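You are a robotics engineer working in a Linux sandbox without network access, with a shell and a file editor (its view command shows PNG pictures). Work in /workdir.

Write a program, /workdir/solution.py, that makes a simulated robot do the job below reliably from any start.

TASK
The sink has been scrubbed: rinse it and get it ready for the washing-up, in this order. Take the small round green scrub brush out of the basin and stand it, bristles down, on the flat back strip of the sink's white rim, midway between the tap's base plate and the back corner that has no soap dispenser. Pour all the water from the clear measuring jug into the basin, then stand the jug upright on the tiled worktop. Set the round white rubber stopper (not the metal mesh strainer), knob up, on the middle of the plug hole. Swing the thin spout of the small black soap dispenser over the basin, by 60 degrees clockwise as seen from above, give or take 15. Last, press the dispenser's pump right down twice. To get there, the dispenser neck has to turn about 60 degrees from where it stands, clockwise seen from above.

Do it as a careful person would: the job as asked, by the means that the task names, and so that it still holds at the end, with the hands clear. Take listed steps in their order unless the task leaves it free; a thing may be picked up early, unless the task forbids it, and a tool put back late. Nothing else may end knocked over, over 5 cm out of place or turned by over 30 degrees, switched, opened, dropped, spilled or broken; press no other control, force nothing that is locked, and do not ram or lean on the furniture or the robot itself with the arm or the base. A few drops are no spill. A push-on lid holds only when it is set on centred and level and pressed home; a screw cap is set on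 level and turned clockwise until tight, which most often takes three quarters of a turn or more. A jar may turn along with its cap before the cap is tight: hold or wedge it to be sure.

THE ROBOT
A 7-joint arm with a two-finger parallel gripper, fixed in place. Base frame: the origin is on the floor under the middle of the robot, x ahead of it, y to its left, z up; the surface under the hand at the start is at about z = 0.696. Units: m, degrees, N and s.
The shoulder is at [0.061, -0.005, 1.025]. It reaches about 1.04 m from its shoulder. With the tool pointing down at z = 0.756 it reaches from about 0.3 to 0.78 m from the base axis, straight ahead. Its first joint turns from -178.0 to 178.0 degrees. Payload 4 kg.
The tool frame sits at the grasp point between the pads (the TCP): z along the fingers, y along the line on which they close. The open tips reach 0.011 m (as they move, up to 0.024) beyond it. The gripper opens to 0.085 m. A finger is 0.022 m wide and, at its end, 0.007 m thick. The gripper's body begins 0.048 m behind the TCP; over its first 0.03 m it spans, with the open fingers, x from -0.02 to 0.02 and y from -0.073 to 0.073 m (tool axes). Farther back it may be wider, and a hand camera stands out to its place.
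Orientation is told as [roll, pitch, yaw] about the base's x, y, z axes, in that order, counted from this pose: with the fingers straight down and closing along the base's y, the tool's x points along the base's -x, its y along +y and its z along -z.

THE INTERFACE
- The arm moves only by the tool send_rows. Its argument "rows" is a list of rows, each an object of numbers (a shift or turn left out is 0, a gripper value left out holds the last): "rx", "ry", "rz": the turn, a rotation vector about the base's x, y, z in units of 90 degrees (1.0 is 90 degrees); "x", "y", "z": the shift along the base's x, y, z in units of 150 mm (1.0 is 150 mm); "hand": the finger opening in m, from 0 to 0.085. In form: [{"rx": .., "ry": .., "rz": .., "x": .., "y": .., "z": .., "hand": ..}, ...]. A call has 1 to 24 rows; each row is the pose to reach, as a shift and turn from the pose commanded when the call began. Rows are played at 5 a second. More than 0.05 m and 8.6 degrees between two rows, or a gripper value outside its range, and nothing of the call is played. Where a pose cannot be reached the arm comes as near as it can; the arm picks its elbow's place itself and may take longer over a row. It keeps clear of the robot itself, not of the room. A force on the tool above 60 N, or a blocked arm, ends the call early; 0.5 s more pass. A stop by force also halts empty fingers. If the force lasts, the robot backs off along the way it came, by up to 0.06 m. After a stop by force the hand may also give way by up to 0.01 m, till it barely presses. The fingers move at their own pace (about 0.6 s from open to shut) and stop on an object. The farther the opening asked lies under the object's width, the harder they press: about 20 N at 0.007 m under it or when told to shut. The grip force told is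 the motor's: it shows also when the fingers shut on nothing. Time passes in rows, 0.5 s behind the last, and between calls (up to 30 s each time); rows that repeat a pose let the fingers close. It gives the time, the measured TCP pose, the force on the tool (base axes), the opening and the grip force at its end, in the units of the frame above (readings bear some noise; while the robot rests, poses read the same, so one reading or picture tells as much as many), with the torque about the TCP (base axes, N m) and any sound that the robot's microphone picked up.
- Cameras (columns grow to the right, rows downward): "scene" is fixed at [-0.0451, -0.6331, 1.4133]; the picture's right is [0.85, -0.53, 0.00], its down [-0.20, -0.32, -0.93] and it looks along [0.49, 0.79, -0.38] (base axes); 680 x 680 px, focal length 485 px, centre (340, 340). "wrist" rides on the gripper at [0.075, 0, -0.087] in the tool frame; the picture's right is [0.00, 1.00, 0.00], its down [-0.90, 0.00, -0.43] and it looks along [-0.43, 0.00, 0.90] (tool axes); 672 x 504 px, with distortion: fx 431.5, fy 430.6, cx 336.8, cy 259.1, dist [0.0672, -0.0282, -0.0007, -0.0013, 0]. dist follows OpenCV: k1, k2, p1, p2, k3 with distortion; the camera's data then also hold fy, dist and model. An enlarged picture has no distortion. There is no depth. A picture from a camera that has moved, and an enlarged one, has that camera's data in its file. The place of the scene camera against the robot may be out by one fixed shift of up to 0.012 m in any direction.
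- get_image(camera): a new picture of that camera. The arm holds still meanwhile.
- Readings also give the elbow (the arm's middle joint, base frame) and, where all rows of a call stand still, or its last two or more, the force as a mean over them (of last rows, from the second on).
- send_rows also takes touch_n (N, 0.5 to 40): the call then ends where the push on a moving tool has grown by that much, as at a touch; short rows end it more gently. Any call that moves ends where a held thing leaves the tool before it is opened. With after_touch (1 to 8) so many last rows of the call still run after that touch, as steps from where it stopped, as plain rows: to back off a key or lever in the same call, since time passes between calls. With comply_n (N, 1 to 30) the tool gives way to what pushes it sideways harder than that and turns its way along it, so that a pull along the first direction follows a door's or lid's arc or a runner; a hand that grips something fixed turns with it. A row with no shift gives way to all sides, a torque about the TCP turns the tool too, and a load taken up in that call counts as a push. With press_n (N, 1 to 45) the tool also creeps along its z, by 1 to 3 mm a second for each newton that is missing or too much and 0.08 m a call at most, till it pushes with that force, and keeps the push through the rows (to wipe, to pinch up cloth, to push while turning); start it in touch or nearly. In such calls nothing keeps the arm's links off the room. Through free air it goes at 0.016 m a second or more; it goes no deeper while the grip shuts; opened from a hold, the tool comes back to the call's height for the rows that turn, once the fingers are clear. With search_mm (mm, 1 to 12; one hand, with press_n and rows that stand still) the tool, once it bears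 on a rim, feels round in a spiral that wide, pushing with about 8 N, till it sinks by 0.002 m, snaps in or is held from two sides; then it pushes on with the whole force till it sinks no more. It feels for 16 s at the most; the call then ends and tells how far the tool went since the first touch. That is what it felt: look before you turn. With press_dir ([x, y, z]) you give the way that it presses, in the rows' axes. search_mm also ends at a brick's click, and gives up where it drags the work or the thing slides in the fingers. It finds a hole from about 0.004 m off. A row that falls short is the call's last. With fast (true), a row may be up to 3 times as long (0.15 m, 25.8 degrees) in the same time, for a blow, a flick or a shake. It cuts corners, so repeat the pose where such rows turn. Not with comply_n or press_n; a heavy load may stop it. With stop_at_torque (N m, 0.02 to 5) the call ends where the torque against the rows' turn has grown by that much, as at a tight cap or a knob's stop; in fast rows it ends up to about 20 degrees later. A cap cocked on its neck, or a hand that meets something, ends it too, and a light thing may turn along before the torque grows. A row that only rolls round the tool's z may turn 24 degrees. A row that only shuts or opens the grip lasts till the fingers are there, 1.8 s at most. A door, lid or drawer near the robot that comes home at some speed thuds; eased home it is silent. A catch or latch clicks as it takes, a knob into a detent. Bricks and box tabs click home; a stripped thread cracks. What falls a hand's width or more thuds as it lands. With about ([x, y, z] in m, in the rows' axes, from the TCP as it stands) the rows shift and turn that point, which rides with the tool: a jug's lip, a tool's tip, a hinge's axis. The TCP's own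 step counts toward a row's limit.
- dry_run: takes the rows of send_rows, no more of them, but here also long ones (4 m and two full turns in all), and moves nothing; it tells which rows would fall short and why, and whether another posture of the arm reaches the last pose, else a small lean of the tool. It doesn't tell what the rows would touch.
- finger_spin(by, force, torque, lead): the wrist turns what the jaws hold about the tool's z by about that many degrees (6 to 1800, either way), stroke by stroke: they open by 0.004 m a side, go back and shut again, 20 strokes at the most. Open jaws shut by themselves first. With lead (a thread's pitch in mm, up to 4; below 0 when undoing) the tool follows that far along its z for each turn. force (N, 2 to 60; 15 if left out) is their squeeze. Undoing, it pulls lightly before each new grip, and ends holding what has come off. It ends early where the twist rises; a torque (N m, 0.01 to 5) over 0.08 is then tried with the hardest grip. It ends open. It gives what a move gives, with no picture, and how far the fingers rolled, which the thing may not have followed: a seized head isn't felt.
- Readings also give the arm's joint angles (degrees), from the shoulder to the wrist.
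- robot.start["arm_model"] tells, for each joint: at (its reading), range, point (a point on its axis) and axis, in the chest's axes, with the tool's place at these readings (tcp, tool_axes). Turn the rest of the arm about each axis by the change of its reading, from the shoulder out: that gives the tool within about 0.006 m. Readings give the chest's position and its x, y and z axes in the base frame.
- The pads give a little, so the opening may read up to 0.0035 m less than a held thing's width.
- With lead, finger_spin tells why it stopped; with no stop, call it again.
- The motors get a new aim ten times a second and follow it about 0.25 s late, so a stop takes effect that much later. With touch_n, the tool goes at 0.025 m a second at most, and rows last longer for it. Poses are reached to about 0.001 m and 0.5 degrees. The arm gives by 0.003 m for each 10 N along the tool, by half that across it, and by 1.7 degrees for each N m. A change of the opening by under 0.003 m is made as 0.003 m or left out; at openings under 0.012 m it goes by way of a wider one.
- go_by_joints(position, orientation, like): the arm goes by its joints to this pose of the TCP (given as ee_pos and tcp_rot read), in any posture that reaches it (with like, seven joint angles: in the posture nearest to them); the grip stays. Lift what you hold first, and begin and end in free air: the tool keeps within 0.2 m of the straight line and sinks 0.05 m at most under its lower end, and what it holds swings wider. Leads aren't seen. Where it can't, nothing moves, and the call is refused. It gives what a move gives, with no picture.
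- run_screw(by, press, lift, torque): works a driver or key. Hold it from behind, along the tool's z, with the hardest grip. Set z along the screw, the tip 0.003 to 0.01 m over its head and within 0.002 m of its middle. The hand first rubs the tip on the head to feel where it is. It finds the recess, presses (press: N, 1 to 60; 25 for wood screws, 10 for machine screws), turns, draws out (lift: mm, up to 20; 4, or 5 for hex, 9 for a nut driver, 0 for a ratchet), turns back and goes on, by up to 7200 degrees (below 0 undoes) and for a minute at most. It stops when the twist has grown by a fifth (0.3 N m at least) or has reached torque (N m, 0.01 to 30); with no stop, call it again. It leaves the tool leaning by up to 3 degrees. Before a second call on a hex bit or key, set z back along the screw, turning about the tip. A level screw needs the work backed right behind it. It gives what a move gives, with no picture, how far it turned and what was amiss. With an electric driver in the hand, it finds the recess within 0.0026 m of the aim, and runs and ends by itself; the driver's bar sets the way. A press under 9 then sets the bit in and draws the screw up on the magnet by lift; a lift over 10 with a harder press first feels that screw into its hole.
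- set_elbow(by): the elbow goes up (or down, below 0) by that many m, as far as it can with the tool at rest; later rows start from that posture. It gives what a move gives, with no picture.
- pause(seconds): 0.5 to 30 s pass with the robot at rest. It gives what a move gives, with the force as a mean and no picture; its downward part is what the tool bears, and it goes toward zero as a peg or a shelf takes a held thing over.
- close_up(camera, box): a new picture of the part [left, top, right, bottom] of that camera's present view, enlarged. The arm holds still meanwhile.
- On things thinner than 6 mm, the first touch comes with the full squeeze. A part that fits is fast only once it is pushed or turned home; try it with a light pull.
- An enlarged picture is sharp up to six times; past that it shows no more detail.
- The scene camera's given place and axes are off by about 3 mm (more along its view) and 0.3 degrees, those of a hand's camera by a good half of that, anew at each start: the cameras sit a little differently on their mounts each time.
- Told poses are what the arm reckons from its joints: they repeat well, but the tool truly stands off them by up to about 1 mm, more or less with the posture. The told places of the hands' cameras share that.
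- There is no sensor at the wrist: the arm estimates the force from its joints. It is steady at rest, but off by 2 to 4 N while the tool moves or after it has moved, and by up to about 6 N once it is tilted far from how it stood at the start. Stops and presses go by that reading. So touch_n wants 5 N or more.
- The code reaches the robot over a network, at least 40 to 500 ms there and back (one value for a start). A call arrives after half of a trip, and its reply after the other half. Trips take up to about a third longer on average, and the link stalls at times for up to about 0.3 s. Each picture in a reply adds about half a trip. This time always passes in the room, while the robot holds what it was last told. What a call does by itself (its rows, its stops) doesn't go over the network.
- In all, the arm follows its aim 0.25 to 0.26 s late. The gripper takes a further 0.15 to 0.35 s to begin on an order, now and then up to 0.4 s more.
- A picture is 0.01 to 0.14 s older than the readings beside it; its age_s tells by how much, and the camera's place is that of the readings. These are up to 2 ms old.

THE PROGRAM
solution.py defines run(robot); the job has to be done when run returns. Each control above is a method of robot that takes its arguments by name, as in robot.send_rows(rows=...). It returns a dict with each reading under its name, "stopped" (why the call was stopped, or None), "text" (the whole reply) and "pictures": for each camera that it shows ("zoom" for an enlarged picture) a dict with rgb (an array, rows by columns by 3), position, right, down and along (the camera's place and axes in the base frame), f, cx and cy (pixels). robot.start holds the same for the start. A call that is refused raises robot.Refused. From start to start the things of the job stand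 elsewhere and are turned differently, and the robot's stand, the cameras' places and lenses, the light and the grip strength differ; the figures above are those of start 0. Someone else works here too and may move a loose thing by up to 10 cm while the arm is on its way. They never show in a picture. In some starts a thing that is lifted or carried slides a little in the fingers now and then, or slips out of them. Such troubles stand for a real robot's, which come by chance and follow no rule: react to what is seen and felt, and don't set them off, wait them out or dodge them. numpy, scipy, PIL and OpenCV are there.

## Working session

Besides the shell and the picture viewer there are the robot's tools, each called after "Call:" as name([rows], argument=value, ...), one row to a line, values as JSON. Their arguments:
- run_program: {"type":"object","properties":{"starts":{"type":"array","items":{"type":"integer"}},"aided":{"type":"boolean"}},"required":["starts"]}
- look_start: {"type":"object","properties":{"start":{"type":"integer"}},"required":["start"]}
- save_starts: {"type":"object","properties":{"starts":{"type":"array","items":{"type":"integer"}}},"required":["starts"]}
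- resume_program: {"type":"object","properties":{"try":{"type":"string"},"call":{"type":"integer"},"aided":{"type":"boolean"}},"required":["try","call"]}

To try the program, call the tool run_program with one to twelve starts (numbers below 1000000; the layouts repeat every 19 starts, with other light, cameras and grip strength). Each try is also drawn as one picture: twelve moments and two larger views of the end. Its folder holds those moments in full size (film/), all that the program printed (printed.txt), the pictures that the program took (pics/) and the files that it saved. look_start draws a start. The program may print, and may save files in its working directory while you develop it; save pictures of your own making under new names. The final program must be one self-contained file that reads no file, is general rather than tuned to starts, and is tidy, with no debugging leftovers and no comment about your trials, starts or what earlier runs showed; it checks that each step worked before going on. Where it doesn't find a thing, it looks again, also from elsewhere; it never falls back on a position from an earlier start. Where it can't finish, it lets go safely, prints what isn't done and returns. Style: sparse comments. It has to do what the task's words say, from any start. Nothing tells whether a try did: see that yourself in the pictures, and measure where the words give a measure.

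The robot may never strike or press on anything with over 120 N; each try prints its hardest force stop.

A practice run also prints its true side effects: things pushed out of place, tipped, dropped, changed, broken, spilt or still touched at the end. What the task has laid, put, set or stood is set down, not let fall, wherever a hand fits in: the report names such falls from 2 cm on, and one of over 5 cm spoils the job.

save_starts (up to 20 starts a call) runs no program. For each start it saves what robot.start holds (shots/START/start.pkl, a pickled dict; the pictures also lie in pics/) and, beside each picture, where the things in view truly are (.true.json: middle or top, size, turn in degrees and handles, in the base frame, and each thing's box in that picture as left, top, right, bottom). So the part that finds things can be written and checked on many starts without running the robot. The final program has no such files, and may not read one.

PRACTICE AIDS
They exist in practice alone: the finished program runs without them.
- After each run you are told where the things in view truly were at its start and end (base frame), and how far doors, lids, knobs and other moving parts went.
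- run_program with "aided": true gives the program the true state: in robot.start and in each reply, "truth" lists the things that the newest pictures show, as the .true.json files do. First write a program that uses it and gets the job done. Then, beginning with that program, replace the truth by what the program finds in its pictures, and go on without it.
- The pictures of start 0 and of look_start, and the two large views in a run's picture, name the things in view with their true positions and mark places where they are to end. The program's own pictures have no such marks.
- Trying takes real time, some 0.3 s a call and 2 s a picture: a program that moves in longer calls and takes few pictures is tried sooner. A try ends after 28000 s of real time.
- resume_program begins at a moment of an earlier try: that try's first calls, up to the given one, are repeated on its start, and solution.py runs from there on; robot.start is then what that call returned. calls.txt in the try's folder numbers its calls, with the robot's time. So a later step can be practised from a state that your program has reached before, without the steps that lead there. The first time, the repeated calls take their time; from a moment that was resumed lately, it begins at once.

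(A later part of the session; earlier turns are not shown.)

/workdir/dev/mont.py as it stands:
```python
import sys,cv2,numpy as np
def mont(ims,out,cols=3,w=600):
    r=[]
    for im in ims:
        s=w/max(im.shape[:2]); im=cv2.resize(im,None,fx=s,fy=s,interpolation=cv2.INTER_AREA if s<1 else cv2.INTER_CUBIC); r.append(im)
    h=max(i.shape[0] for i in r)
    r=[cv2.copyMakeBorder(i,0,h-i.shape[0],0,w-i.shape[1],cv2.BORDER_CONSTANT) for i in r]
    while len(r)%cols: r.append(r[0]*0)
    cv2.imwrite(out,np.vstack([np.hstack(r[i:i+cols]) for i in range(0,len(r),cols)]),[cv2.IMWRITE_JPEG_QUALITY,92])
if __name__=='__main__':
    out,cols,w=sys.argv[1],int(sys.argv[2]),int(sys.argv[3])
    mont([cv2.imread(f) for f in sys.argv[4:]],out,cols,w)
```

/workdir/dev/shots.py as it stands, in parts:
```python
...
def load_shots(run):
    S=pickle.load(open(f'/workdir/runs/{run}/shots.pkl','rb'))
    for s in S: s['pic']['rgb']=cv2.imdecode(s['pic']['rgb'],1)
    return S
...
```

```bash
cd /workdir && cat dev/e_jug.py dev/d_aided.py dev/dbg.py
```

```text
# ---------------------------------------------------------------- ways with the jug

JUG_RIM_Z = 1.047
JUG_RADIUS = 0.059
JUG_LIP = 0.0725
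JUG_LIFT = 0.055
POUR_TILTS = np.arange(0, 111, 10)
HANDY_PLACE = np.array([-0.27, 0.54, TOP_Z])

Jug = namedtuple("Jug", "centre yaw")
Hold = namedtuple("Hold", "side lean flip")
Pour = namedtuple("Pour", "lip swing low")


def jug_grip(jug, hold):
    """The tool's pose on the jug's wall, so many degrees round from the handle (0: wall and handle)."""
    place = jug.centre + (0.057 if hold.side else 0.08) * heading(jug.yaw + hold.side)
    return (at_height(place, JUG_RIM_Z - (0.025 if hold.lean else 0.031)),
            hand_axes(jug.yaw + hold.side + np.copysign(90, hold.lean), abs(hold.lean), hold.flip))


def jug_spheres(jug, grip):
    """Spheres round a standing jug, in the axes of the tool pose that holds it."""
    parts = np.array([(0, 0.045, 0.058), (0, 0.105, 0.066), (-0.05, 0.13, 0.026), (0.08, 0.055, 0.025)])
    centres = at_height(jug.centre, TOP_Z) + parts[:, :1] * heading(jug.yaw) + parts[:, 1:2] * Z
    return np.column_stack([(centres - grip[0]) @ grip[1], parts[:, 2]])


def jug_approach(planner, grip):
    """Poses down to the jug's wall; far out, the first ones lean to stay within reach."""
    away = grip[0] - planner.arm.hand_length * grip[1][:, 2] - planner.shoulder
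    lean = np.clip(250 * (np.linalg.norm(away + 0.11 * Z) - 0.7), 0, 24)
    share = np.array([1, 0.6, 0.25, 0])
    return swept(grip, np.cross(away, Z), lean * share, grip[0], np.outer(0.05 + 0.06 * share, Z)) + [grip]


def jug_carry(jug, grip, to, swing):
    """Tool poses from the lifted jug to above another place, turning it on the way."""
    count = int(np.ceil(max(abs(swing) / 10, apart(to, jug.centre) / 0.05, 1)))
    share = np.linspace(0, 1, count + 1)
    return swept(shifted(grip, JUG_LIFT * Z), Z, swing * share, at_height(jug.centre, 0),
                 share[:, None] * at_height(to[:2] - jug.centre[:2], 0))


def pouring(jug, grip, pour):
    """Tool poses that carry the lifted jug to the basin, and those that then tip it about its lip."""
    spout = heading(jug.yaw + 180 + pour.swing)
    lip = at_height(pour.lip, JUG_RIM_Z + JUG_LIFT)
    carry = jug_carry(jug, grip, lip - JUG_LIP * spout, pour.swing)
    sink = (pour.low - lip[2]) * np.minimum(POUR_TILTS / 70, 1) ** 1.5
    return carry, swept(carry[-1], np.cross(Z, spout), POUR_TILTS, lip, sink[:, None] * Z)


def pour_options(jug, side):
    """(cost, pour) for the ways of pouring that suit a hold on this side."""
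    options = []
    for toward in (-135, -120, -105, -90, -75, 75, 90, 105, 120):
        lips = ((-0.06, 0.17), (-0.06, 0.09)) + (((0.02, 0.18),) if toward < 0 else ((-0.07, -0.08),))
        for lip in lips if side * toward < 0 or abs(side) < 60 else ():
            for swing in wrap(toward - jug.yaw - 180) + np.array([-360, 0, 360]):
                for cost, low in ((0.0, 0.95), (0.2, 1.0), (0.7, 1.05)) if abs(swing) < 250 else ():
                    options.append((cost + abs(swing) / 400 + 0.4 * (lip[1] < 0),
                                    Pour(lip - 0.02 * heading(toward)[:2], swing, low)))
    return options


def fitting_pours(planner, jug, grip, side):
    """Costs, pours and ways for which the jug and the hand keep clear of the room."""
    spheres = np.vstack([jug_spheres(jug, grip), Arm.HAND])
    costs, pours, ways = [], [], []
    for cost, pour in pour_options(jug, side):
        carry, tip = pouring(jug, grip, pour)
        way = carry + tip[1:]
        position, axes = map(np.array, zip(*way))
        centres = position[:, None] + spheres[:, :3] @ axes.transpose(0, 2, 1)
        near = planner.room.distance(centres, ('jug',)) - spheres[:, 3]
        if near[:len(carry)].min() > 0.003 and near[len(carry):].min() > 0.02:
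            costs.append(cost)
            pours.append(pour)
            ways.append(way)
    return costs, pours, ways


def plan_pour(planner, jug, now):
    """The best hold that the jug can be emptied with, as (choice, hold), or None."""
    kinds = [(0.0, 0, 0)] + [(cost + lean / 100, sign * side, sign * lean) for sign in (1, -1)
                             for cost, side in ((0.1, 50), (0.2, 70), (0.5, 90)) for lean in (0, 20, 36)]
    best = None
    for cost, side, lean in sorted(kinds):
        if best and best[0].cost < cost + 0.9:
            break
        for flip in (False, True):
            hold = Hold(side, lean, flip)
            grip = jug_grip(jug, hold)
            approach = jug_approach(planner, grip)
            if planner.choose([approach], now, ignore=('jug',)):
                costs, _, ways = fitting_pours(planner, jug, grip, side)
                choice = planner.choose([approach + way for way in ways], now, np.add(costs, cost), ignore=('jug',),
                                        least=(0.018, 8.0), backward=True)
                if choice and (best is None or choice.cost < best[0].cost):
                    best = choice, hold
    return best


def plan_shift(planner, jug, now):
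    """A hold and a way that bring the jug nearer, handle toward the robot: (choice, hold, swing) or None."""
    options, costs, ways = [], [], []
    for side in (0, 45, 70, 95, 120, 145, -45, -70, -95, -120, -145):
        for lean in (0, 20, -20, 36, -36) if side else (0,):
            for flip in (False, True):
                hold = Hold(side, lean, flip)
                grip = jug_grip(jug, hold)
                approach = jug_approach(planner, grip)
                for cost, yaw in ((0.2, 150), (0.0, 180), (0.0, 210), (0.4, 240), (0.5, 280), (0.6, 320)):
                    swing = wrap(yaw - jug.yaw)
                    carry = jug_carry(jug, grip, HANDY_PLACE, swing)
                    options.append((hold, swing))
                    costs.append(cost + abs(swing) / 300 + abs(lean) / 80)
                    ways.append(approach + carry + [shifted(carry[-1], -JUG_LIFT * Z)])
    choice = planner.choose(ways, now, costs, ignore=('jug',), least=(0.012, 7.0))
    return choice and (choice, *options[choice.index])


NAMES = dict(brush='palm scrub brush', stopper='rubber sink stopper', jug='measuring jug')
class Eyes:
    def __init__(self, robot, planner):
        self.robot, self.planner, self.tag = robot, planner, ''
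        self.true = true_frame(robot.start)
    def shoot(self, camera='wrist'):
        r = self.robot.get_image(camera=camera)
        for t in r.get('truth', []) or []: TRUTH[t['name']] = t
        p = dict(r['pictures'][camera]); seen = [t['name'] for t in r.get('truth', [])]
        log('shot', len(SHOTS), camera, *[f"{k} {self.true.from_base(TRUTH[n]['centre']).round(3)} yaw {wrap(TRUTH[n]['yaw'] - self.true.yaw)} tilt {TRUTH[n]['tilt']};" for k, n in NAMES.items() if n in seen],
            *[f"{n} {TRUTH[n]['now']};" for n in ('dispenser neck', 'soap pump') if n in seen])
        q = dict(p); q['rgb'] = cv2.imencode('.png', p['rgb'])[1]
        SHOTS.append(dict(pic=q, tag=self.tag, cam=camera, truth=dict(TRUTH), seen=seen, state={k: v for k, v in STATE.items() if k not in ('pictures', 'text', 'truth', 'arm_model')}, sink=(*self.true.origin[:2], self.true.yaw)))
        p['seen'] = seen
        return p
    def find_sink(self): self.planner.sink = self.true
    def refine_sink(self, views): pass
    def plug_hole(self, view): return np.array([0, 0, FLOOR_Z])
    def ledge(self): return np.array([0.249, 0.244, RIM_Z])
    def find(self, name, view):
        if NAMES[name] not in view['seen']: return None
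        t = TRUTH[NAMES[name]]
        if t['tilt'] > 25: raise Unfinished(name + ' tipped')
        return at_height(self.true.from_base(t['centre']), t['foot_top_z'][0])
    def jug(self, views):
        if TRUTH['measuring jug']['tilt'] > 25 or TRUTH['measuring jug']['centre'][2] < .95: raise Unfinished('jug tipped')
        c, yaw = true_jug(self.true)
        return Jug(at_height(c, TOP_Z), yaw)
    def pump(self, views): return self.true.from_base(TRUTH['soap pump']['handles'][0]), 150 + TRUTH.get('dispenser neck', {'now': 60})['now']
import pickle, time, re
np.set_printoptions(precision=4, suppress=True, linewidth=160)
TRUTH = {}
SHOTS = []
STATE = {}
LOG = open('log.txt', 'w')
def log(*a): print(*a, file=LOG, flush=True)
def trace(hand, r):
    for t in r.get('truth', []) or []: TRUTH[t['name']] = t
    p, R = hand.pose; STATE.update(r)
    extra = [l for l in r['text'].split('\n') if not re.match(r'(clock|ee_pos|tcp_rot|force:|ft_torque|finger_gap|grip_force|joint|elbow|chest|mean force|stopped)', l)]
    log(' t', r['clock'], p.round(4), 'z', R[:, 2].round(2), 'q', np.round(r['joint angles']).astype(int), 'F', hand.force.round(1), 'T', r['ft_torque'], 'gap', r['finger_gap'], r['grip_force'], (r['stopped'] or '')[:90], extra or '')
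def true_frame(start):
    for t in start['truth']: TRUTH[t['name']] = t
    return Frame(*TRUTH['plug hole']['top'][:2], TRUTH['white sink']['yaw'] + 90)
def true_jug(sink):
    t = TRUTH['measuring jug']; yaw = t['yaw'] - sink.yaw
    return sink.from_base(t['centre']) - 0.014 * heading(yaw), yaw
def scene_zoom(robot, sink, P, size):
    ref = robot.start['pictures']['scene']; d = sink.to_base(P) - ref['position']; z = d @ ref['along']
    u = ref['cx'] + ref['f'] * (d @ ref['right']) / z; v = ref['cy'] + ref['f'] * (d @ ref['down']) / z; h = ref['f'] * size / z / 2
    r = robot.close_up(camera='scene', box=[int(max(0, u - h)), int(max(0, v - h)), int(min(680, u + h)), int(min(680, v + h))])
    for t in r.get('truth', []) or []: TRUTH[t['name']] = t
    return r
```

```bash
cd /workdir && cat dev/f_task.py
```

```text
# ---------------------------------------------------------------- the job

Round = namedtuple("Round", "name grip_height opening squeeze width leans tolerance spots")

BASIN_SPOTS = ((0.07, -0.1, FLOOR_Z), (0.0, 0.14, FLOOR_Z), (-0.06, -0.1, FLOOR_Z))
WORKTOP_SPOTS = ((0.05, 0.43, TOP_Z), (-0.15, 0.42, TOP_Z), (0.18, 0.3, TOP_Z))
BRUSH = Round('brush', 0.027, 0.085, 0.04, (0.05, 0.07), (25, 15, 35, 45), 0.015, BASIN_SPOTS + WORKTOP_SPOTS[::-1])
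STOPPER = Round('stopper', 0.03, 0.06, 0.01, (0.017, 0.03), (5, 14, 24, 36), 0.006, WORKTOP_SPOTS + BASIN_SPOTS)
FINGER_END = 0.024


def passage(a, b, x):
    """Places to pass between a and b where one of them lies down in the basin."""
    if (a[2] < RIM_Z) == (b[2] < RIM_Z):
        return []
    shaft = x, np.clip((a if a[2] > b[2] else b)[1], -0.15, 0.19)
    return [at_height(shaft, a[2]), at_height(shaft, b[2])]


def transfer_way(thing, place, goal, option):
    """Tool poses: stand-off, grip, the carry, set-down, stand-off."""
    lean, first, last, flip, x = option
    grip, down = place + thing.grip_height * Z, goal + thing.grip_height * Z
    up = grip + (0.05 if abs(place[2] - TOP_Z) < 0.005 else 0.035) * Z
    carry = np.array([up, *passage(up, down + 0.035 * Z, x), down + 0.035 * Z])
    run = np.r_[0, np.cumsum(np.linalg.norm(np.diff(carry[:, :2], axis=0), axis=1) + 1e-6)]
    axes = [hand_axes(first + (last - first) * share, lean, flip) for share in run / run[-1]]
    return [(grip - 0.085 * axes[0][:, 2], axes[0]), (grip, axes[0]), *zip(carry, axes),
            (down, axes[-1]), (down - 0.085 * axes[-1][:, 2], axes[-1])]


class Job:
    def __init__(self, robot):
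        self.planner = Planner(robot.start)
        self.hand = Hand(robot, self.planner)
        self.eyes = Eyes(robot, self.planner)
        self.things = self.planner.room.things
        position, axes = self.hand.base_pose()
        self.camera = (robot.start['pictures']['wrist']['position'] - position) @ axes

    # -- shared moves

    def go(self, ways, costs=None, **options):
        """Travels to the beginning of the best way and returns that way's index, or None."""
        for _ in range(4):
            choice = self.planner.choose(ways, self.hand.posture, costs, **options)
            log('choice', choice and (int(choice.index), np.degrees(choice.posture).round(), float(round(choice.cost, 2)), float(round(choice.clearance, 3)), round(choice.slack)))  # DEV
            if choice is None:
                break
            if self.hand.travel(choice.posture):
                return choice.index
        return None

    def look(self, target, distance, slant=15, toward=None):
        """A wrist picture of a place, seen as nearly as may be from that distance, slant and heading."""
        target = np.asarray(target, float)
        if toward is None:
            toward = bearing(target - self.planner.shoulder)
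        ways, costs = [], []
        for far in (0.0, -0.05, 0.05, -0.1):
            for more in (0, 12, 24):
                for aside in (0, -25, 25):
                    axes = hand_axes(toward + aside, slant + more)
                    eye = target - (distance + far) * axes[:, 2]
                    sight = np.linspace(eye, target - 0.12 * axes[:, 2], 12)
                    hidden = max(0.0, 1 - self.planner.room.distance(sight, self.things).min() / 0.05)
                    for roll in (0, -45, 45, -135, 135, 180):
                        rolled = axes @ turn(Z, roll) @ turn(Y, 18)
                        ways.append([(eye - rolled @ self.camera, rolled)])
                        costs.append(abs(far) * 10 + more / 20 + abs(aside) / 60 + 4 * hidden)
        self.go(ways, costs, extra=Arm.TIPS, least=(0.025, 8.0))
        return self.eyes.shoot()

    def carry(self, *poses, **options):
        width = self.hand.gap
        stopped = self.hand.move(*poses, **options)
        if self.hand.gap < 0.5 * width or 'left' in (stopped or ''):
            raise Slipped
        return stopped

    def set_down(self, pose):
        """Lowers what is held until it bears; a touch above the expected height has to show twice."""
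        for _ in range(8):
            before = self.hand.pose[0][2]
            if not self.carry(shifted(pose, -0.015 * Z), step=0.0025, touch_n=6):
                break
            height = self.hand.pose[0][2]
            log('touch', height - pose[0][2])  # DEV
            if height < pose[0][2] + 0.004 or before - height < 0.0025:
                break

    # -- the sink

    def survey(self):
        self.eyes.find_sink()
        self.things.update(jug=((-0.27, 0.6), 0.22, JUG_RIM_Z), pump=(PUMP - (0.03, 0.0), 0.07, PUMP_TOP + 0.01))
        views = [self.look((0.08, -0.13, 0.88), 0.45, 20, -15), self.look((0.08, 0.2, 0.88), 0.45, 20, 20)]
        self.eyes.refine_sink(views)
        self.hole = self.eyes.plug_hole(self.look((0.0, 0.0, FLOOR_Z), 0.33, 12))

    # -- brush and stopper

    def search(self, thing):
        for spot in thing.spots:
            place = self.eyes.find(thing.name, self.look(spot, 0.36, 14))
            if place is not None:
                return place
        raise Unfinished(f'the {thing.name} was not found')

    def bring(self, thing, goal):
        place = None
        for _ in range(10):
            if place is None:
                place = self.search(thing)
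            if np.linalg.norm(place - goal) < thing.tolerance:
                return
            place = self.transfer(thing, place, goal)
        raise Unfinished(f'the {thing.name} did not stay at its place')

    def transfer(self, thing, place, goal):
        """One attempt to move a thing to its goal; returns where it is seen afterwards, or None."""
        hand = self.hand
        ahead = [bearing(p - self.planner.shoulder) for p in (place, goal)]
        options = [(lean, ahead[0] + first, ahead[1] + last, flip, x) for lean in thing.leans
                   for first in (0, -25, 25, -55, 55) for last in (0, -22, 22) for flip in (False, True)
                   for x in (0.08, -0.03)]
        costs = [abs(lean - thing.leans[0]) / 35 + 0.3 * flip for lean, _, _, flip, _ in options]
        index = self.go([through(transfer_way(thing, place, goal, option), 0.04, 8) for option in options], costs)
        if index is None:
            raise Unfinished(f'the {thing.name} cannot be reached')
        hand.grip(thing.opening)
        for back in (0.085, 0.04):
            grip = transfer_way(thing, place, goal, options[index])[1]
            hand.move(shifted(grip, -back * grip[1][:, 2]), touch_n=8)
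            before, place = place, self.eyes.find(thing.name, self.eyes.shoot())
            if place is None or apart(before, place) > 0.015:
                hand.move(shifted(grip, -0.085 * grip[1][:, 2]), opening=0.085)
                return place
        standoff, grip, *carry, down, away = transfer_way(thing, place, goal, options[index])
        hand.move(shifted(grip, -0.04 * grip[1][:, 2]), grip, touch_n=8)
        hand.grip(thing.squeeze)
        try:
            if not thing.width[0] < hand.gap < thing.width[1]:
                raise Slipped
            self.carry(carry[0], step=0.012)
            self.eyes.shoot()  # DEV
            self.carry(*carry[1:], step=0.02)
            self.eyes.shoot()  # DEV
            self.set_down(down)
        except Slipped:
            log('SLIPPED')  # DEV
            away = shifted(hand.target, -0.06 * hand.target[1][:, 2])
        hand.grip(thing.opening)
        hand.move(away)
        hand.grip(0.085)
        return self.eyes.find(thing.name, self.eyes.shoot())

    def stand_brush(self):
        goal = self.eyes.ledge()
        self.bring(BRUSH, goal)
        self.things['brush'] = (goal, 0.033, RIM_Z + 0.055)

    def set_stopper(self):
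        self.bring(STOPPER, self.hole)

    # -- jug

    def find_jug(self):
        views = [self.look((-0.27, 0.6, 1.0), 0.42, 12)]
        jug = self.eyes.jug(views)
        ahead = bearing(jug.centre - self.planner.shoulder)
        views.append(self.look(at_height(jug.centre, 1.02), 0.3, 22, ahead - 45))
        views.append(self.look(at_height(jug.centre, 1.02), 0.3, 22, ahead + 40))
        return self.eyes.jug(views)

    def take_jug(self, jug, choice, hold):
        """Grips the jug's wall; returns the jug as last seen, or None if it was not where expected."""
        hand = self.hand
        if not hand.travel(choice.posture):
            return None
        opening = 0.05 if hold.side else 0.085
        for stage in (1, 4):
            approach = jug_approach(self.planner, jug_grip(jug, hold))
            hand.move(*approach[:stage][-3:], touch_n=8)
            before, jug = jug, self.eyes.jug([self.eyes.shoot()])
            if jug is None or apart(before.centre, jug.centre) > 0.015 or abs(wrap(before.yaw - jug.yaw)) > 15:
                hand.move(approach[0])
                return None
        hand.grip(opening)
        approach = jug_approach(self.planner, jug_grip(jug, hold))
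        hand.move(*approach[-2:], touch_n=8)
        hand.grip(0.0)
        return jug

    def leave_jug(self, down, hold):
        hand = self.hand
        self.set_down(down)
        hand.grip(0.05 if hold.side else 0.085)
        hand.move(*jug_approach(self.planner, down)[-2::-1])
        hand.grip(0.085)

    def rinse(self):
        hand, planner = self.hand, self.planner
        for _ in range(8):
            jug = self.find_jug()
            self.things['jug'] = (jug.centre, 0.105, JUG_RIM_Z)
            plan = plan_pour(planner, jug, hand.posture)
            log('pour plan', jug, plan)  # DEV
            try:
                if plan is None:
                    choice, hold, swing = plan_shift(planner, jug, hand.posture)
                    log('shift', choice, hold, swing)  # DEV
                    jug = self.take_jug(jug, choice, hold)
                    if jug:
                        way = jug_carry(jug, jug_grip(jug, hold), HANDY_PLACE, swing)
                        self.carry(*[shifted(pose, -0.04 * Z) for pose in way], step=0.015, turn_step=4)
                        self.leave_jug(shifted(way[-1], -JUG_LIFT * Z), hold)
                    continue
                jug = self.take_jug(jug, *plan)
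                if jug:
                    self.pour(jug, plan[1])
                    self.find_jug()
                    return
            except Slipped:
                log('SLIPPED')  # DEV
                self.eyes.shoot()  # DEV
                self.eyes.shoot('scene')  # DEV
                hand.grip(0.05)
                hand.move(shifted(hand.target, 0.06 * Z))
                hand.grip(0.085)

    def pour(self, jug, hold):
        hand, planner = self.hand, self.planner
        grip = jug_grip(jug, hold)
        self.carry(shifted(grip, JUG_LIFT * Z), step=0.008)
        self.eyes.shoot()
        costs, pours, ways = fitting_pours(planner, jug, grip, hold.side)
        choice = planner.choose(ways, hand.posture, costs, ignore=('jug',), from_here=True)
        log('pour', choice, choice and pours[choice.index])  # DEV
        carry, tip = pouring(jug, grip, pours[choice.index])
        self.carry(*carry[1:], step=0.02, turn_step=5)
        self.eyes.shoot()
        self.carry(*tip[1:4], turn_step=3.4)
        self.carry(*tip[4:7], turn_step=1.5)
        self.eyes.shoot()
        self.carry(*tip[7:9], turn_step=1.5)
        self.carry(*tip[9:], turn_step=2.1)
        hand.rest(3)
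        self.eyes.shoot()
        self.eyes.shoot('scene')
        self.carry(*tip[-2::-1], turn_step=5.1)
        self.eyes.shoot()
        home = np.clip(jug.centre, (-0.31, 0.52, TOP_Z), (-0.22, 0.7, TOP_Z))
        back = [shifted(pose, (home - at_height(jug.centre, TOP_Z)) * share)
                for pose, share in zip(carry[::-1], np.linspace(0, 1, len(carry)))]
        self.carry(*back[1:], step=0.025, turn_step=5)
        self.eyes.shoot()
        self.leave_jug(shifted(back[-1], -JUG_LIFT * Z), hold)
        self.things['jug'] = (home, 0.105, JUG_RIM_Z)

    # -- soap dispenser

    def find_pump(self):
        target = at_height(PUMP - (0.025, 0.0), 0.965)
        return self.eyes.pump([self.look(target, 0.24, 8, -15), self.look(target, 0.25, 32, -5)])

    def swing_spout(self):
        self.pump, angle = self.find_pump()
        goal = angle - 60
        for _ in range(4):
            self.push_spout(angle, goal)
            self.pump, angle = self.find_pump()
            log('spout off', angle - goal)  # DEV
            if abs(angle - goal) < 7:
                return
        raise Unfinished('the spout does not stand at its angle')

    def push_spout(self, angle, goal):
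        hand, side = self.hand, np.sign(angle - goal)
        ways, costs = [], []
        for lean in (15, 25, 35, 45):
            for toward in (-30, -15, 0, 15):
                for flip in (False, True):
                    axes = hand_axes(toward, lean, flip)
                    askew = np.radians(toward - goal)
                    beside = 0.003 + 0.012 * abs(np.cos(askew)) + 0.011 * abs(np.sin(askew)) / np.cos(np.radians(lean))

                    def spot(a, off):
                        place = at_height(self.pump, 0.985) + 0.055 * heading(a) + side * off * heading(a + 90)
                        return place - 0.006 * axes[:, 2], axes

                    arc = [spot(angle, 0.033), *(spot(a, beside) for a in np.linspace(angle, goal, 9)), spot(goal, beside + 0.01)]
                    ways.append([shifted(arc[0], 0.05 * Z), *arc, shifted(arc[-1], 0.05 * Z)])
                    costs.append(lean / 40 + abs(toward + 20) / 60)
        index = self.go([through(way) for way in ways], costs, ignore=('pump',))
        if index is None:
            raise Unfinished('the spout cannot be reached')
        way = ways[index]
        log('spout way', way[0][1][:, 2])  # DEV
        hand.grip(0.0)
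        hand.move(way[1], touch_n=8)
        hand.move(*way[2:-2], step=0.004, touch_n=12)
        hand.move(*way[-2:])
        hand.grip(0.085)

    def press_pump(self):
        hand = self.hand
        ways, costs = [], []
        for lean in (0, 10, 20, 30, 40):
            for toward in (-40, -25, -10, 5):
                for flip in (False, True):
                    axes = hand_axes(toward, lean, flip)
                    edge = FINGER_END * axes[:, 2] - min(lean / 15, 1) * 0.009 * hand_axes(toward, lean)[:, 0]
                    touch = (at_height(self.pump, PUMP_TOP) - edge, axes)
                    ways.append([shifted(touch, 0.05 * Z), touch, shifted(touch, -0.025 * Z)])
                    costs.append(lean / 30)
        way = ways[self.go([through(way) for way in ways], costs, ignore=('pump',))]
        log('press way', way[1])  # DEV
        hand.grip(0.0)
        for _ in range(2):
            hand.move(shifted(way[1], 0.008 * Z))
            for depth in (0.028, 0.036):
                hand.move(shifted(way[1], -depth * Z), step=0.005)
                log('pressed', way[1][0][2] - hand.pose[0][2], hand.force)  # DEV
                self.eyes.shoot()  # DEV
            hand.move(shifted(way[1], 0.008 * Z), step=0.006)
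            hand.rest(1)
        hand.move(way[0])
        hand.grip(0.085)
        self.find_pump()
        self.look(np.array([0.0, 0.0, 0.8]), 0.55, 25)


def run(robot):
    job = Job(robot)
    try:
        for step in (job.survey, job.stand_brush, job.rinse, job.set_stopper, job.swing_spout, job.press_pump):
            log('#####', step.__name__)  # DEV
            job.eyes.tag = step.__name__  # DEV
            try:
                step()
            except Unfinished as reason:
                print('Not done:', reason)
    finally:  # DEV
        pickle.dump(SHOTS, open('shots.pkl', 'wb'))  # DEV
```

```bash
cd /workdir && cat dev/t2.py dev/t3.py dev/t5.py dev/shots.py dev/data.py dev/summ.py pr.sh; ls runs; python3 dev/summ.py 009 | head -40
```

```text
import sys,time
for f in ('a_base','b_plan','e_jug'): exec(open(f+'.py').read())
from data import load
rng=np.random.default_rng(int(sys.argv[1]))
for s in range(int(sys.argv[1])%2,19,2):
    st,t=load(s); pl=Planner(st); pl.sink=Frame(*t['plug hole']['top'][:2],t['white sink']['yaw']+90)
    pl.room.things.update(pump=(PUMP - (0.03, 0.02), 0.06, .99),brush=((.249,.244),.035,.97))
    j=t['measuring jug']; yaw=j['yaw']-pl.sink.yaw; jug=Jug(pl.sink.from_base(j['centre'])-.014*heading(yaw),yaw)
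    now=np.radians(st['joint angles'])
    t0=time.time(); plan=plan_pour(pl,jug,now)
    if plan is None: print(s,'none',time.time()-t0); continue
    ch,hold=plan; grip=jug_grip(jug,hold)
    costs,pours,ways=fitting_pours(pl,jug,grip,hold.side)
    out=[]
    for d in (0,):
        c2=pl.choose([jug_approach(pl,grip)+w for w in ways],ch.posture,costs,ignore=('jug',),from_here=True)
        out.append(c2 and ('%.3f %.0f'%(c2.clearance,c2.slack),pours[c2.index].lip.round(2),round(pours[c2.index].swing),pours[c2.index].low,round(wrap(yaw+180+pours[c2.index].swing))))
    print(s,'%.1fs'%(time.time()-t0),'cost %.2f cl %.3f sl %.0f'%(ch.cost,ch.clearance,ch.slack),tuple(hold),out,flush=True)
import sys,time,pickle
for f in ('a_base','b_plan','e_jug'): exec(open(f+'.py').read())
from data import load
rng=np.random.default_rng(0)
T=np.arange(0,106,10.5)
def tipping(side,flip,toward,lip,lip2,low):
    c=at_height(lip,0)-.0725*heading(toward); jug=Jug(c,toward+180)
    hold=shifted(jug_grip(jug,Hold(side,0,flip)),-.008*Z); sph=jug_spheres(jug,hold)
    up=shifted(hold,.055*Z); mouth=at_height(lip,1.102)
    return swept(up,np.cross(Z,heading(toward)),T,mouth,np.outer((low-mouth[2])*np.minimum(T/70,1)**1.5,Z)+np.outer(T/105,at_height(lip2-lip,0))),sph
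for s in map(int,sys.argv[1:]):
    st,t=load(s); pl=Planner(st); pl.sink=Frame(*t['plug hole']['top'][:2],t['white sink']['yaw']+90)
    pl.room.things.update(pump=(PUMP - (0.03, 0.0), 0.07, .99),brush=((.249,.244),.035,.97))
    print('start',s,pl.shoulder.round(2)[:2],pl.sink.yaw)
    for h in (-165,-150,-135,-120,-105,-90,-75,-60,60,75,90,105,120,135,150,165):
        out=[]
        for flip in (False,True):
            ways=[];costs=[];keys=[]
            for x in (-.11,-.07,-.02,.05):
              for y in (-.15,-.08,0,.07,.13,.2):
                for back in (0,):
                  for low,c in ((1.0,0),(1.05,.1),(1.1,.2)):
                    lip=np.array([x,y]); land=lip+.05*heading(h)[:2]
                    if abs(land[0])>.125 or not -.19<land[1]<.22: continue
                    w,sph=tipping(0,flip,h,lip,lip-back*heading(h)[:2],low)
                    P=np.array([p for p,_ in w]);A=np.array([r for _,r in w]); S=np.vstack([sph,Arm.HAND])
                    if (pl.room.distance(P[:,None]+S[:,:3]@A.transpose(0,2,1))-S[:,3]).min()>.02: ways.append(w);costs.append(c);keys.append((x,y,low))
            ch=pl.choose(ways,np.zeros(7),costs,least=(.025,10),backward=True)
            if ch: out.append('%s%s %.0f/%.0f'%('F' if flip else 'N',keys[ch.index],ch.clearance*1000,ch.slack))
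        if out: print('  ',h,*out,flush=True)
import sys,time
for f in ('a_base','b_plan','e_jug'): exec(open(f+'.py').read())
from data import load
for s in map(int,sys.argv[1:]):
    st,t=load(s); pl=Planner(st); pl.sink=Frame(*t['plug hole']['top'][:2],t['white sink']['yaw']+90)
    pl.room.things.update(pump=(PUMP - (0.03, 0.02), 0.06, .99),brush=((.249,.244),.035,.97))
    now=np.radians(st['joint angles']); row=[]
    for yaw in range(0,360,30):
        plan=plan_pour(pl,Jug(np.array([-.27,.535,.9]),yaw),now)
        row.append('%4.1f'%(plan[0].cost-.12*np.abs(plan[0].posture-now).sum()) if plan else '   .')
    print('%2d'%s,pl.shoulder.round(2)[:2],' '.join(row),flush=True)
import pickle,cv2,numpy as np,sys
from mont import mont
def load_shots(run):
    S=pickle.load(open(f'/workdir/runs/{run}/shots.pkl','rb'))
    for s in S: s['pic']['rgb']=cv2.imdecode(s['pic']['rgb'],1)
    return S
if __name__=='__main__':
    S=load_shots(sys.argv[1]); idx=[int(a) for a in sys.argv[5:]]
    ims=[]
    for i in idx:
        im=S[i]['pic']['rgb'][:,:,::-1].copy(); cv2.putText(im,str(i),(5,25),0,.8,(0,0,255),2); ims.append(im)
    mont(ims,sys.argv[2],int(sys.argv[3]),int(sys.argv[4]))
import pickle,json,numpy as np,cv2
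def load(s):
    d=pickle.load(open(f'/workdir/shots/{s}/start.pkl','rb'))
    t={x['name']:x for x in json.load(open(f'/workdir/shots/{s}/pics/000_scene.true.json'))['things']}
    t.update({x['name']:x for x in json.load(open(f'/workdir/shots/{s}/pics/000_wrist.true.json'))['things']})
    return d,t
def frame(t):
    """room frame: origin under the plug hole, x to the wall"""
    a=np.radians(t['white sink']['yaw']+90); R=np.array([[np.cos(a),-np.sin(a),0],[np.sin(a),np.cos(a),0],[0,0,1]])
    o=np.array(t['plug hole']['top'])*[1,1,0]
    return R,o
def proj(pic,P):
    d=np.asarray(P,float)-pic['position']; z=d@pic['along']; x=d@pic['right']/z; y=d@pic['down']/z
    if 'dist' in pic:
        k1,k2,p1,p2,k3=pic['dist']; r2=x*x+y*y; g=1+k1*r2+k2*r2*r2+k3*r2**3
        x,y=x*g+2*p1*x*y+p2*(r2+2*x*x),y*g+p1*(r2+2*y*y)+2*p2*x*y
    return np.stack([pic['cx']+pic['f']*x,pic['cy']+pic.get('fy',pic['f'])*y],-1)
def warp(pic,P):
    uv=proj(pic,P).astype(np.float32)
    return cv2.remap(pic['rgb'],uv[...,0]-.5,uv[...,1]-.5,cv2.INTER_LINEAR)
def plane(pic,origin,ex,ez,hw,z0,z1,res,grid,gain=1):
    us=np.arange(-hw,hw,res); vs=np.arange(z1,z0,-res); U,V=np.meshgrid(us,vs)
    P=np.array(origin)+U[...,None]*np.array(ex)+V[...,None]*np.array(ez)
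    im=warp(pic,P)[:,:,::-1].copy()
    if gain!=1: im=np.clip((im-im.mean())*gain+128,0,255).astype(np.uint8)
    ov=im.copy()
    for g in np.arange(-1,1.5,grid):
        if -hw<g<hw: u=int(round((g+hw)/res)); cv2.line(ov,(u,0),(u,9999),(255,255,0),1); cv2.putText(im,'%g'%round(g*1000),(u+1,12),0,.4,(0,0,255),1)
        if z0<g<z1: v=int(round((z1-g)/res)); cv2.line(ov,(0,v),(9999,v),(255,255,0),1); cv2.putText(im,'%g'%round(g*1000),(0,v-1),0,.4,(0,0,255),1)
    return cv2.addWeighted(im,.7,ov,.3,0)
import sys,re,glob
for d in sorted(glob.glob('/workdir/runs/%s*'%sys.argv[1]),key=lambda d:int(d.split('start')[1])):
    L=open(d+'/log.txt').read().split('\n'); out=[]; last={}; gap=0; tag=''; tilts=[]; grip=0
    for l in L:
        if l.startswith('#####'): tag=l.split()[1]
        if l.startswith(' t '):
            m=re.search(r'gap (\S+) (\S+) (.*)',l); gap=float(m[1]); g=float(m[2])
            if gap>.002: grip=max(grip,g)
            if m[3].strip() and 'as much as was asked' not in m[3]: out.append('[%s: %s]'%(tag,m[3].strip()[:110]))
        elif l.startswith('shot'):
            for n,x,y,z,yaw,t in re.findall(r'(brush|stopper|jug) \[ *(\S+) +(\S+) +(\S+) *\] yaw (\S+) tilt (\d+)',l):
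                p=float(x),float(y),float(z); held=g>5 and gap>.002
                if n in last and not held and not last[n][1] and max(abs(a-b) for a,b in zip(p,last[n][0]))>.008: out.append('MOVED %s %s->%s at %s'%(n,last[n][0],p,l.split()[1]))
                last[n]=p,held
                if held and ((n=='jug')==(tag=='rinse')) and (n=='jug' or int(t)>3) and 'wrist' in l: tilts.append(n[0]+t)
        elif l.startswith(('SLIP','refused','shift','NOTE')): out.append(l[:5] if l.startswith('shift') else l[:100])
        elif l.startswith('pour plan'): out.append(str(re.findall(r'side=(\S+), lean=(\S+),',l))+str(re.findall(r'cost=np.float64\((\d\.\d)',l)))
        elif l.startswith('touch'): out.append('t%.0f'%(1000*float(l.split()[1])))
        elif l.startswith('pressed'): out.append('p%.1f/%s'%(1000*float(l.split()[1]),l.replace(']','').split()[-1][:4]))
        elif l.startswith('choice None'): out.append('NOCHOICE '+tag)
    print(d.split('/')[-1],'grip %.0f'%grip,' '.join(out).replace("'",""),'tilts',' '.join(tilts),open(d+'/printed.txt').read()[-300:].replace('\n','|'))
#!/bin/bash
# compact log: pr.sh run_dir
grep -v -E "hop off|^shot" $1/log.txt | sed -E "s/ T \[[^]]*\]//; s/\['mean force[^']*'\]//; s/ +/ /g" | cut -c1-${2:-170}
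002_start12
003_start12
004_start10
005_start11
006_start11
007_start0
007_start11
008_start20
008_start21
008_start22
008_start23
008_start24
008_start25
009_start26
009_start27
009_start28
009_start29
009_start31
009_start32
009_start33
009_start34
009_start35
009_start36
009_start37
009_start26 grip 26 t-0 [(50, 0)][1.1] t5 t4 t4 p14.1/16.6 p14.2/24.3 p14.3/13.1 p14.4/22. tilts j5 j4 j62 j112 j5 j4 
009_start27 grip 31 t-0 [][] shift t4 t4 MOVED jug (-0.282, 0.574, 0.975)->(-0.257, 0.524, 0.975) at 14 [(-90, -36)][2.0] t8 t8 t4 p14.4/13.7 p14.5/21.1 p14.4/14. p14.5/22. tilts j4 j5 j56 j106 j5 j5 
009_start28 grip 28 t-0 [(90, 36)][2.1] t37 t36 t9 t9 p13.8/18.7 p13.9/27.4 p13.9/16.3 p14.0/24.7 tilts j4 j3 j58 j43 j47 j35 s5 
009_start29 grip 40 t29 t-0 [(50, 0)][1.5] t6 t4 [set_stopper: stopped in row 4: the held thing left the tool; the commanded pose is now the measured one] SLIPPED MOVED stopper (0.057, 0.429, 0.917)->(0.053, 0.418, 0.917) at 27 t4 p13.9/15. p14.0/23.1 p13.7/16.4 p13.8/24.3 tilts j4 j4 j62 j112 j4 j4 
009_start31 grip 0 [(-50, 0)][4.8] [(-50, 0)][8.6] [(-50, 0)][] [(-50, 0)][] [(-50, 0)][] [(-50, 0)][] [(-50, 0)][] [(-50, 0)][] tilts  run|    step()|    ~~~~^^|  File "solution.py", line 1006, in press_pump|    way = ways[self.go([through(way) for way in ways], costs, ignore=('pump',))]|          ~~~~^^^^^^^^^^^^^^^^^^^^^^^^^^^^^^^^^^^^^^^^^^^^^^^^^^^^^^^^^^^^^^^^^^|TypeError: list indices must be integers or slices, not NoneType|
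009_start32 grip 36 t-1 [(70, 20)][1.5] t4 t5 t4 p13.3/13.8 p13.4/21.4 p13.5/12.8 p13.6/20.5 tilts j3 j3 j60 j110 j3 j3 
009_start33 grip 28 t0 [(70, 20)][1.5] t11 t10 t4 t4 p13.1/16.8 p13.2/25.4 p13.2/16.9 p13.3/24.9 tilts j3 j4 j54 j103 j12 j14 
009_start34 grip 27 t2 [(50, 0)][1.9] t6 t5 t3 p13.7/19.8 p13.8/27.7 p14.0/16.9 p14.0/25.3 tilts j4 j5 j62 j112 j4 j4 
009_start35 grip 40 t0 [(90, 20)][1.6] t11 t11 t14 t14 p14.2/15.8 p14.2/23.6 p14.1/15.1 p14.2/23. tilts j3 j5 j57 j107 j4 j8 s9 
009_start36 grip 25 t0 [(0, 0)][1.1] t5 t5 t3 p13.1/14.6 p13.2/21.6 p13.1/14.5 p13.2/21.7 tilts j2 j2 j61 j111 j2 j2 
009_start37 grip 43 t0 [(90, 20)][1.5] t4 t4 t4 t4 p13.5/15.6 p13.6/23.3 p13.7/16.9 p13.8/24.8 tilts j4 j3 j59 j109 j3 j3 
```

View /workdir/start0/pics/000_scene.png

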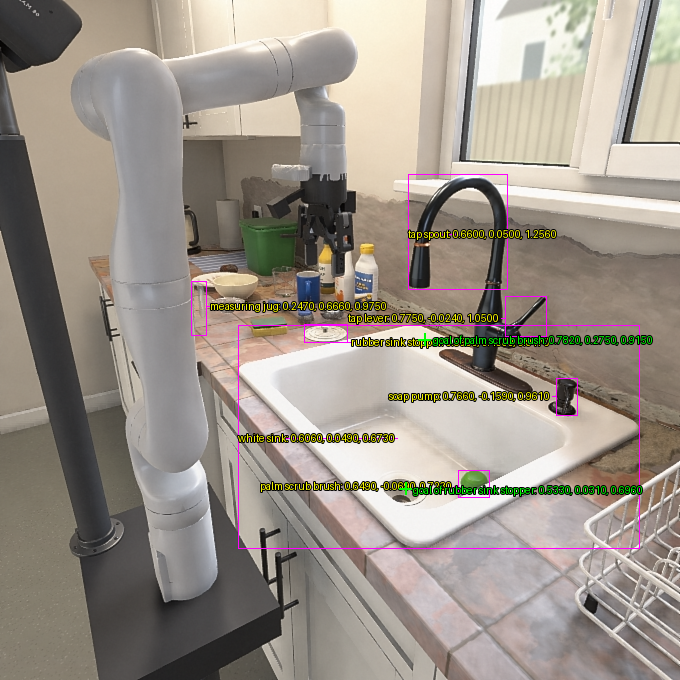

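```bash
cd /workdir/dev && python3 -c "
from shots import *
S=load_shots('009_start36')
print([(i,s['tag'][:5],s['cam'][0]) for i,s in enumerate(S)])
"; python3 shots.py 009_start36 ../my/a.png 4 420 9 10 11 12 13 14 15 16 17 19 20 21
```

```text
[(0, 'surve', 'w'), (1, 'surve', 'w'), (2, 'surve', 'w'), (3, 'stand', 'w'), (4, 'stand', 'w'), (5, 'stand', 'w'), (6, 'stand', 'w'), (7, 'stand', 'w'), (8, 'stand', 'w'), (9, 'rinse', 'w'), (10, 'rinse', 'w'), (11, 'rinse', 'w'), (12, 'rinse', 'w'), (13, 'rinse', 'w'), (14, 'rinse', 'w'), (15, 'rinse', 'w'), (16, 'rinse', 'w'), (17, 'rinse', 'w'), (18, 'rinse', 's'), (19, 'rinse', 'w'), (20, 'rinse', 'w'), (21, 'rinse', 'w'), (22, 'rinse', 'w'), (23, 'rinse', 'w'), (24, 'set_s', 'w'), (25, 'set_s', 'w'), (26, 'set_s', 'w'), (27, 'set_s', 'w'), (28, 'set_s', 'w'), (29, 'set_s', 'w'), (30, 'swing', 'w'), (31, 'swing', 'w'), (32, 'swing', 'w'), (33, 'swing', 'w'), (34, 'press', 'w'), (35, 'press', 'w'), (36, 'press', 'w'), (37, 'press', 'w'), (38, 'press', 'w'), (39, 'press', 'w'), (40, 'press', 'w')]
```

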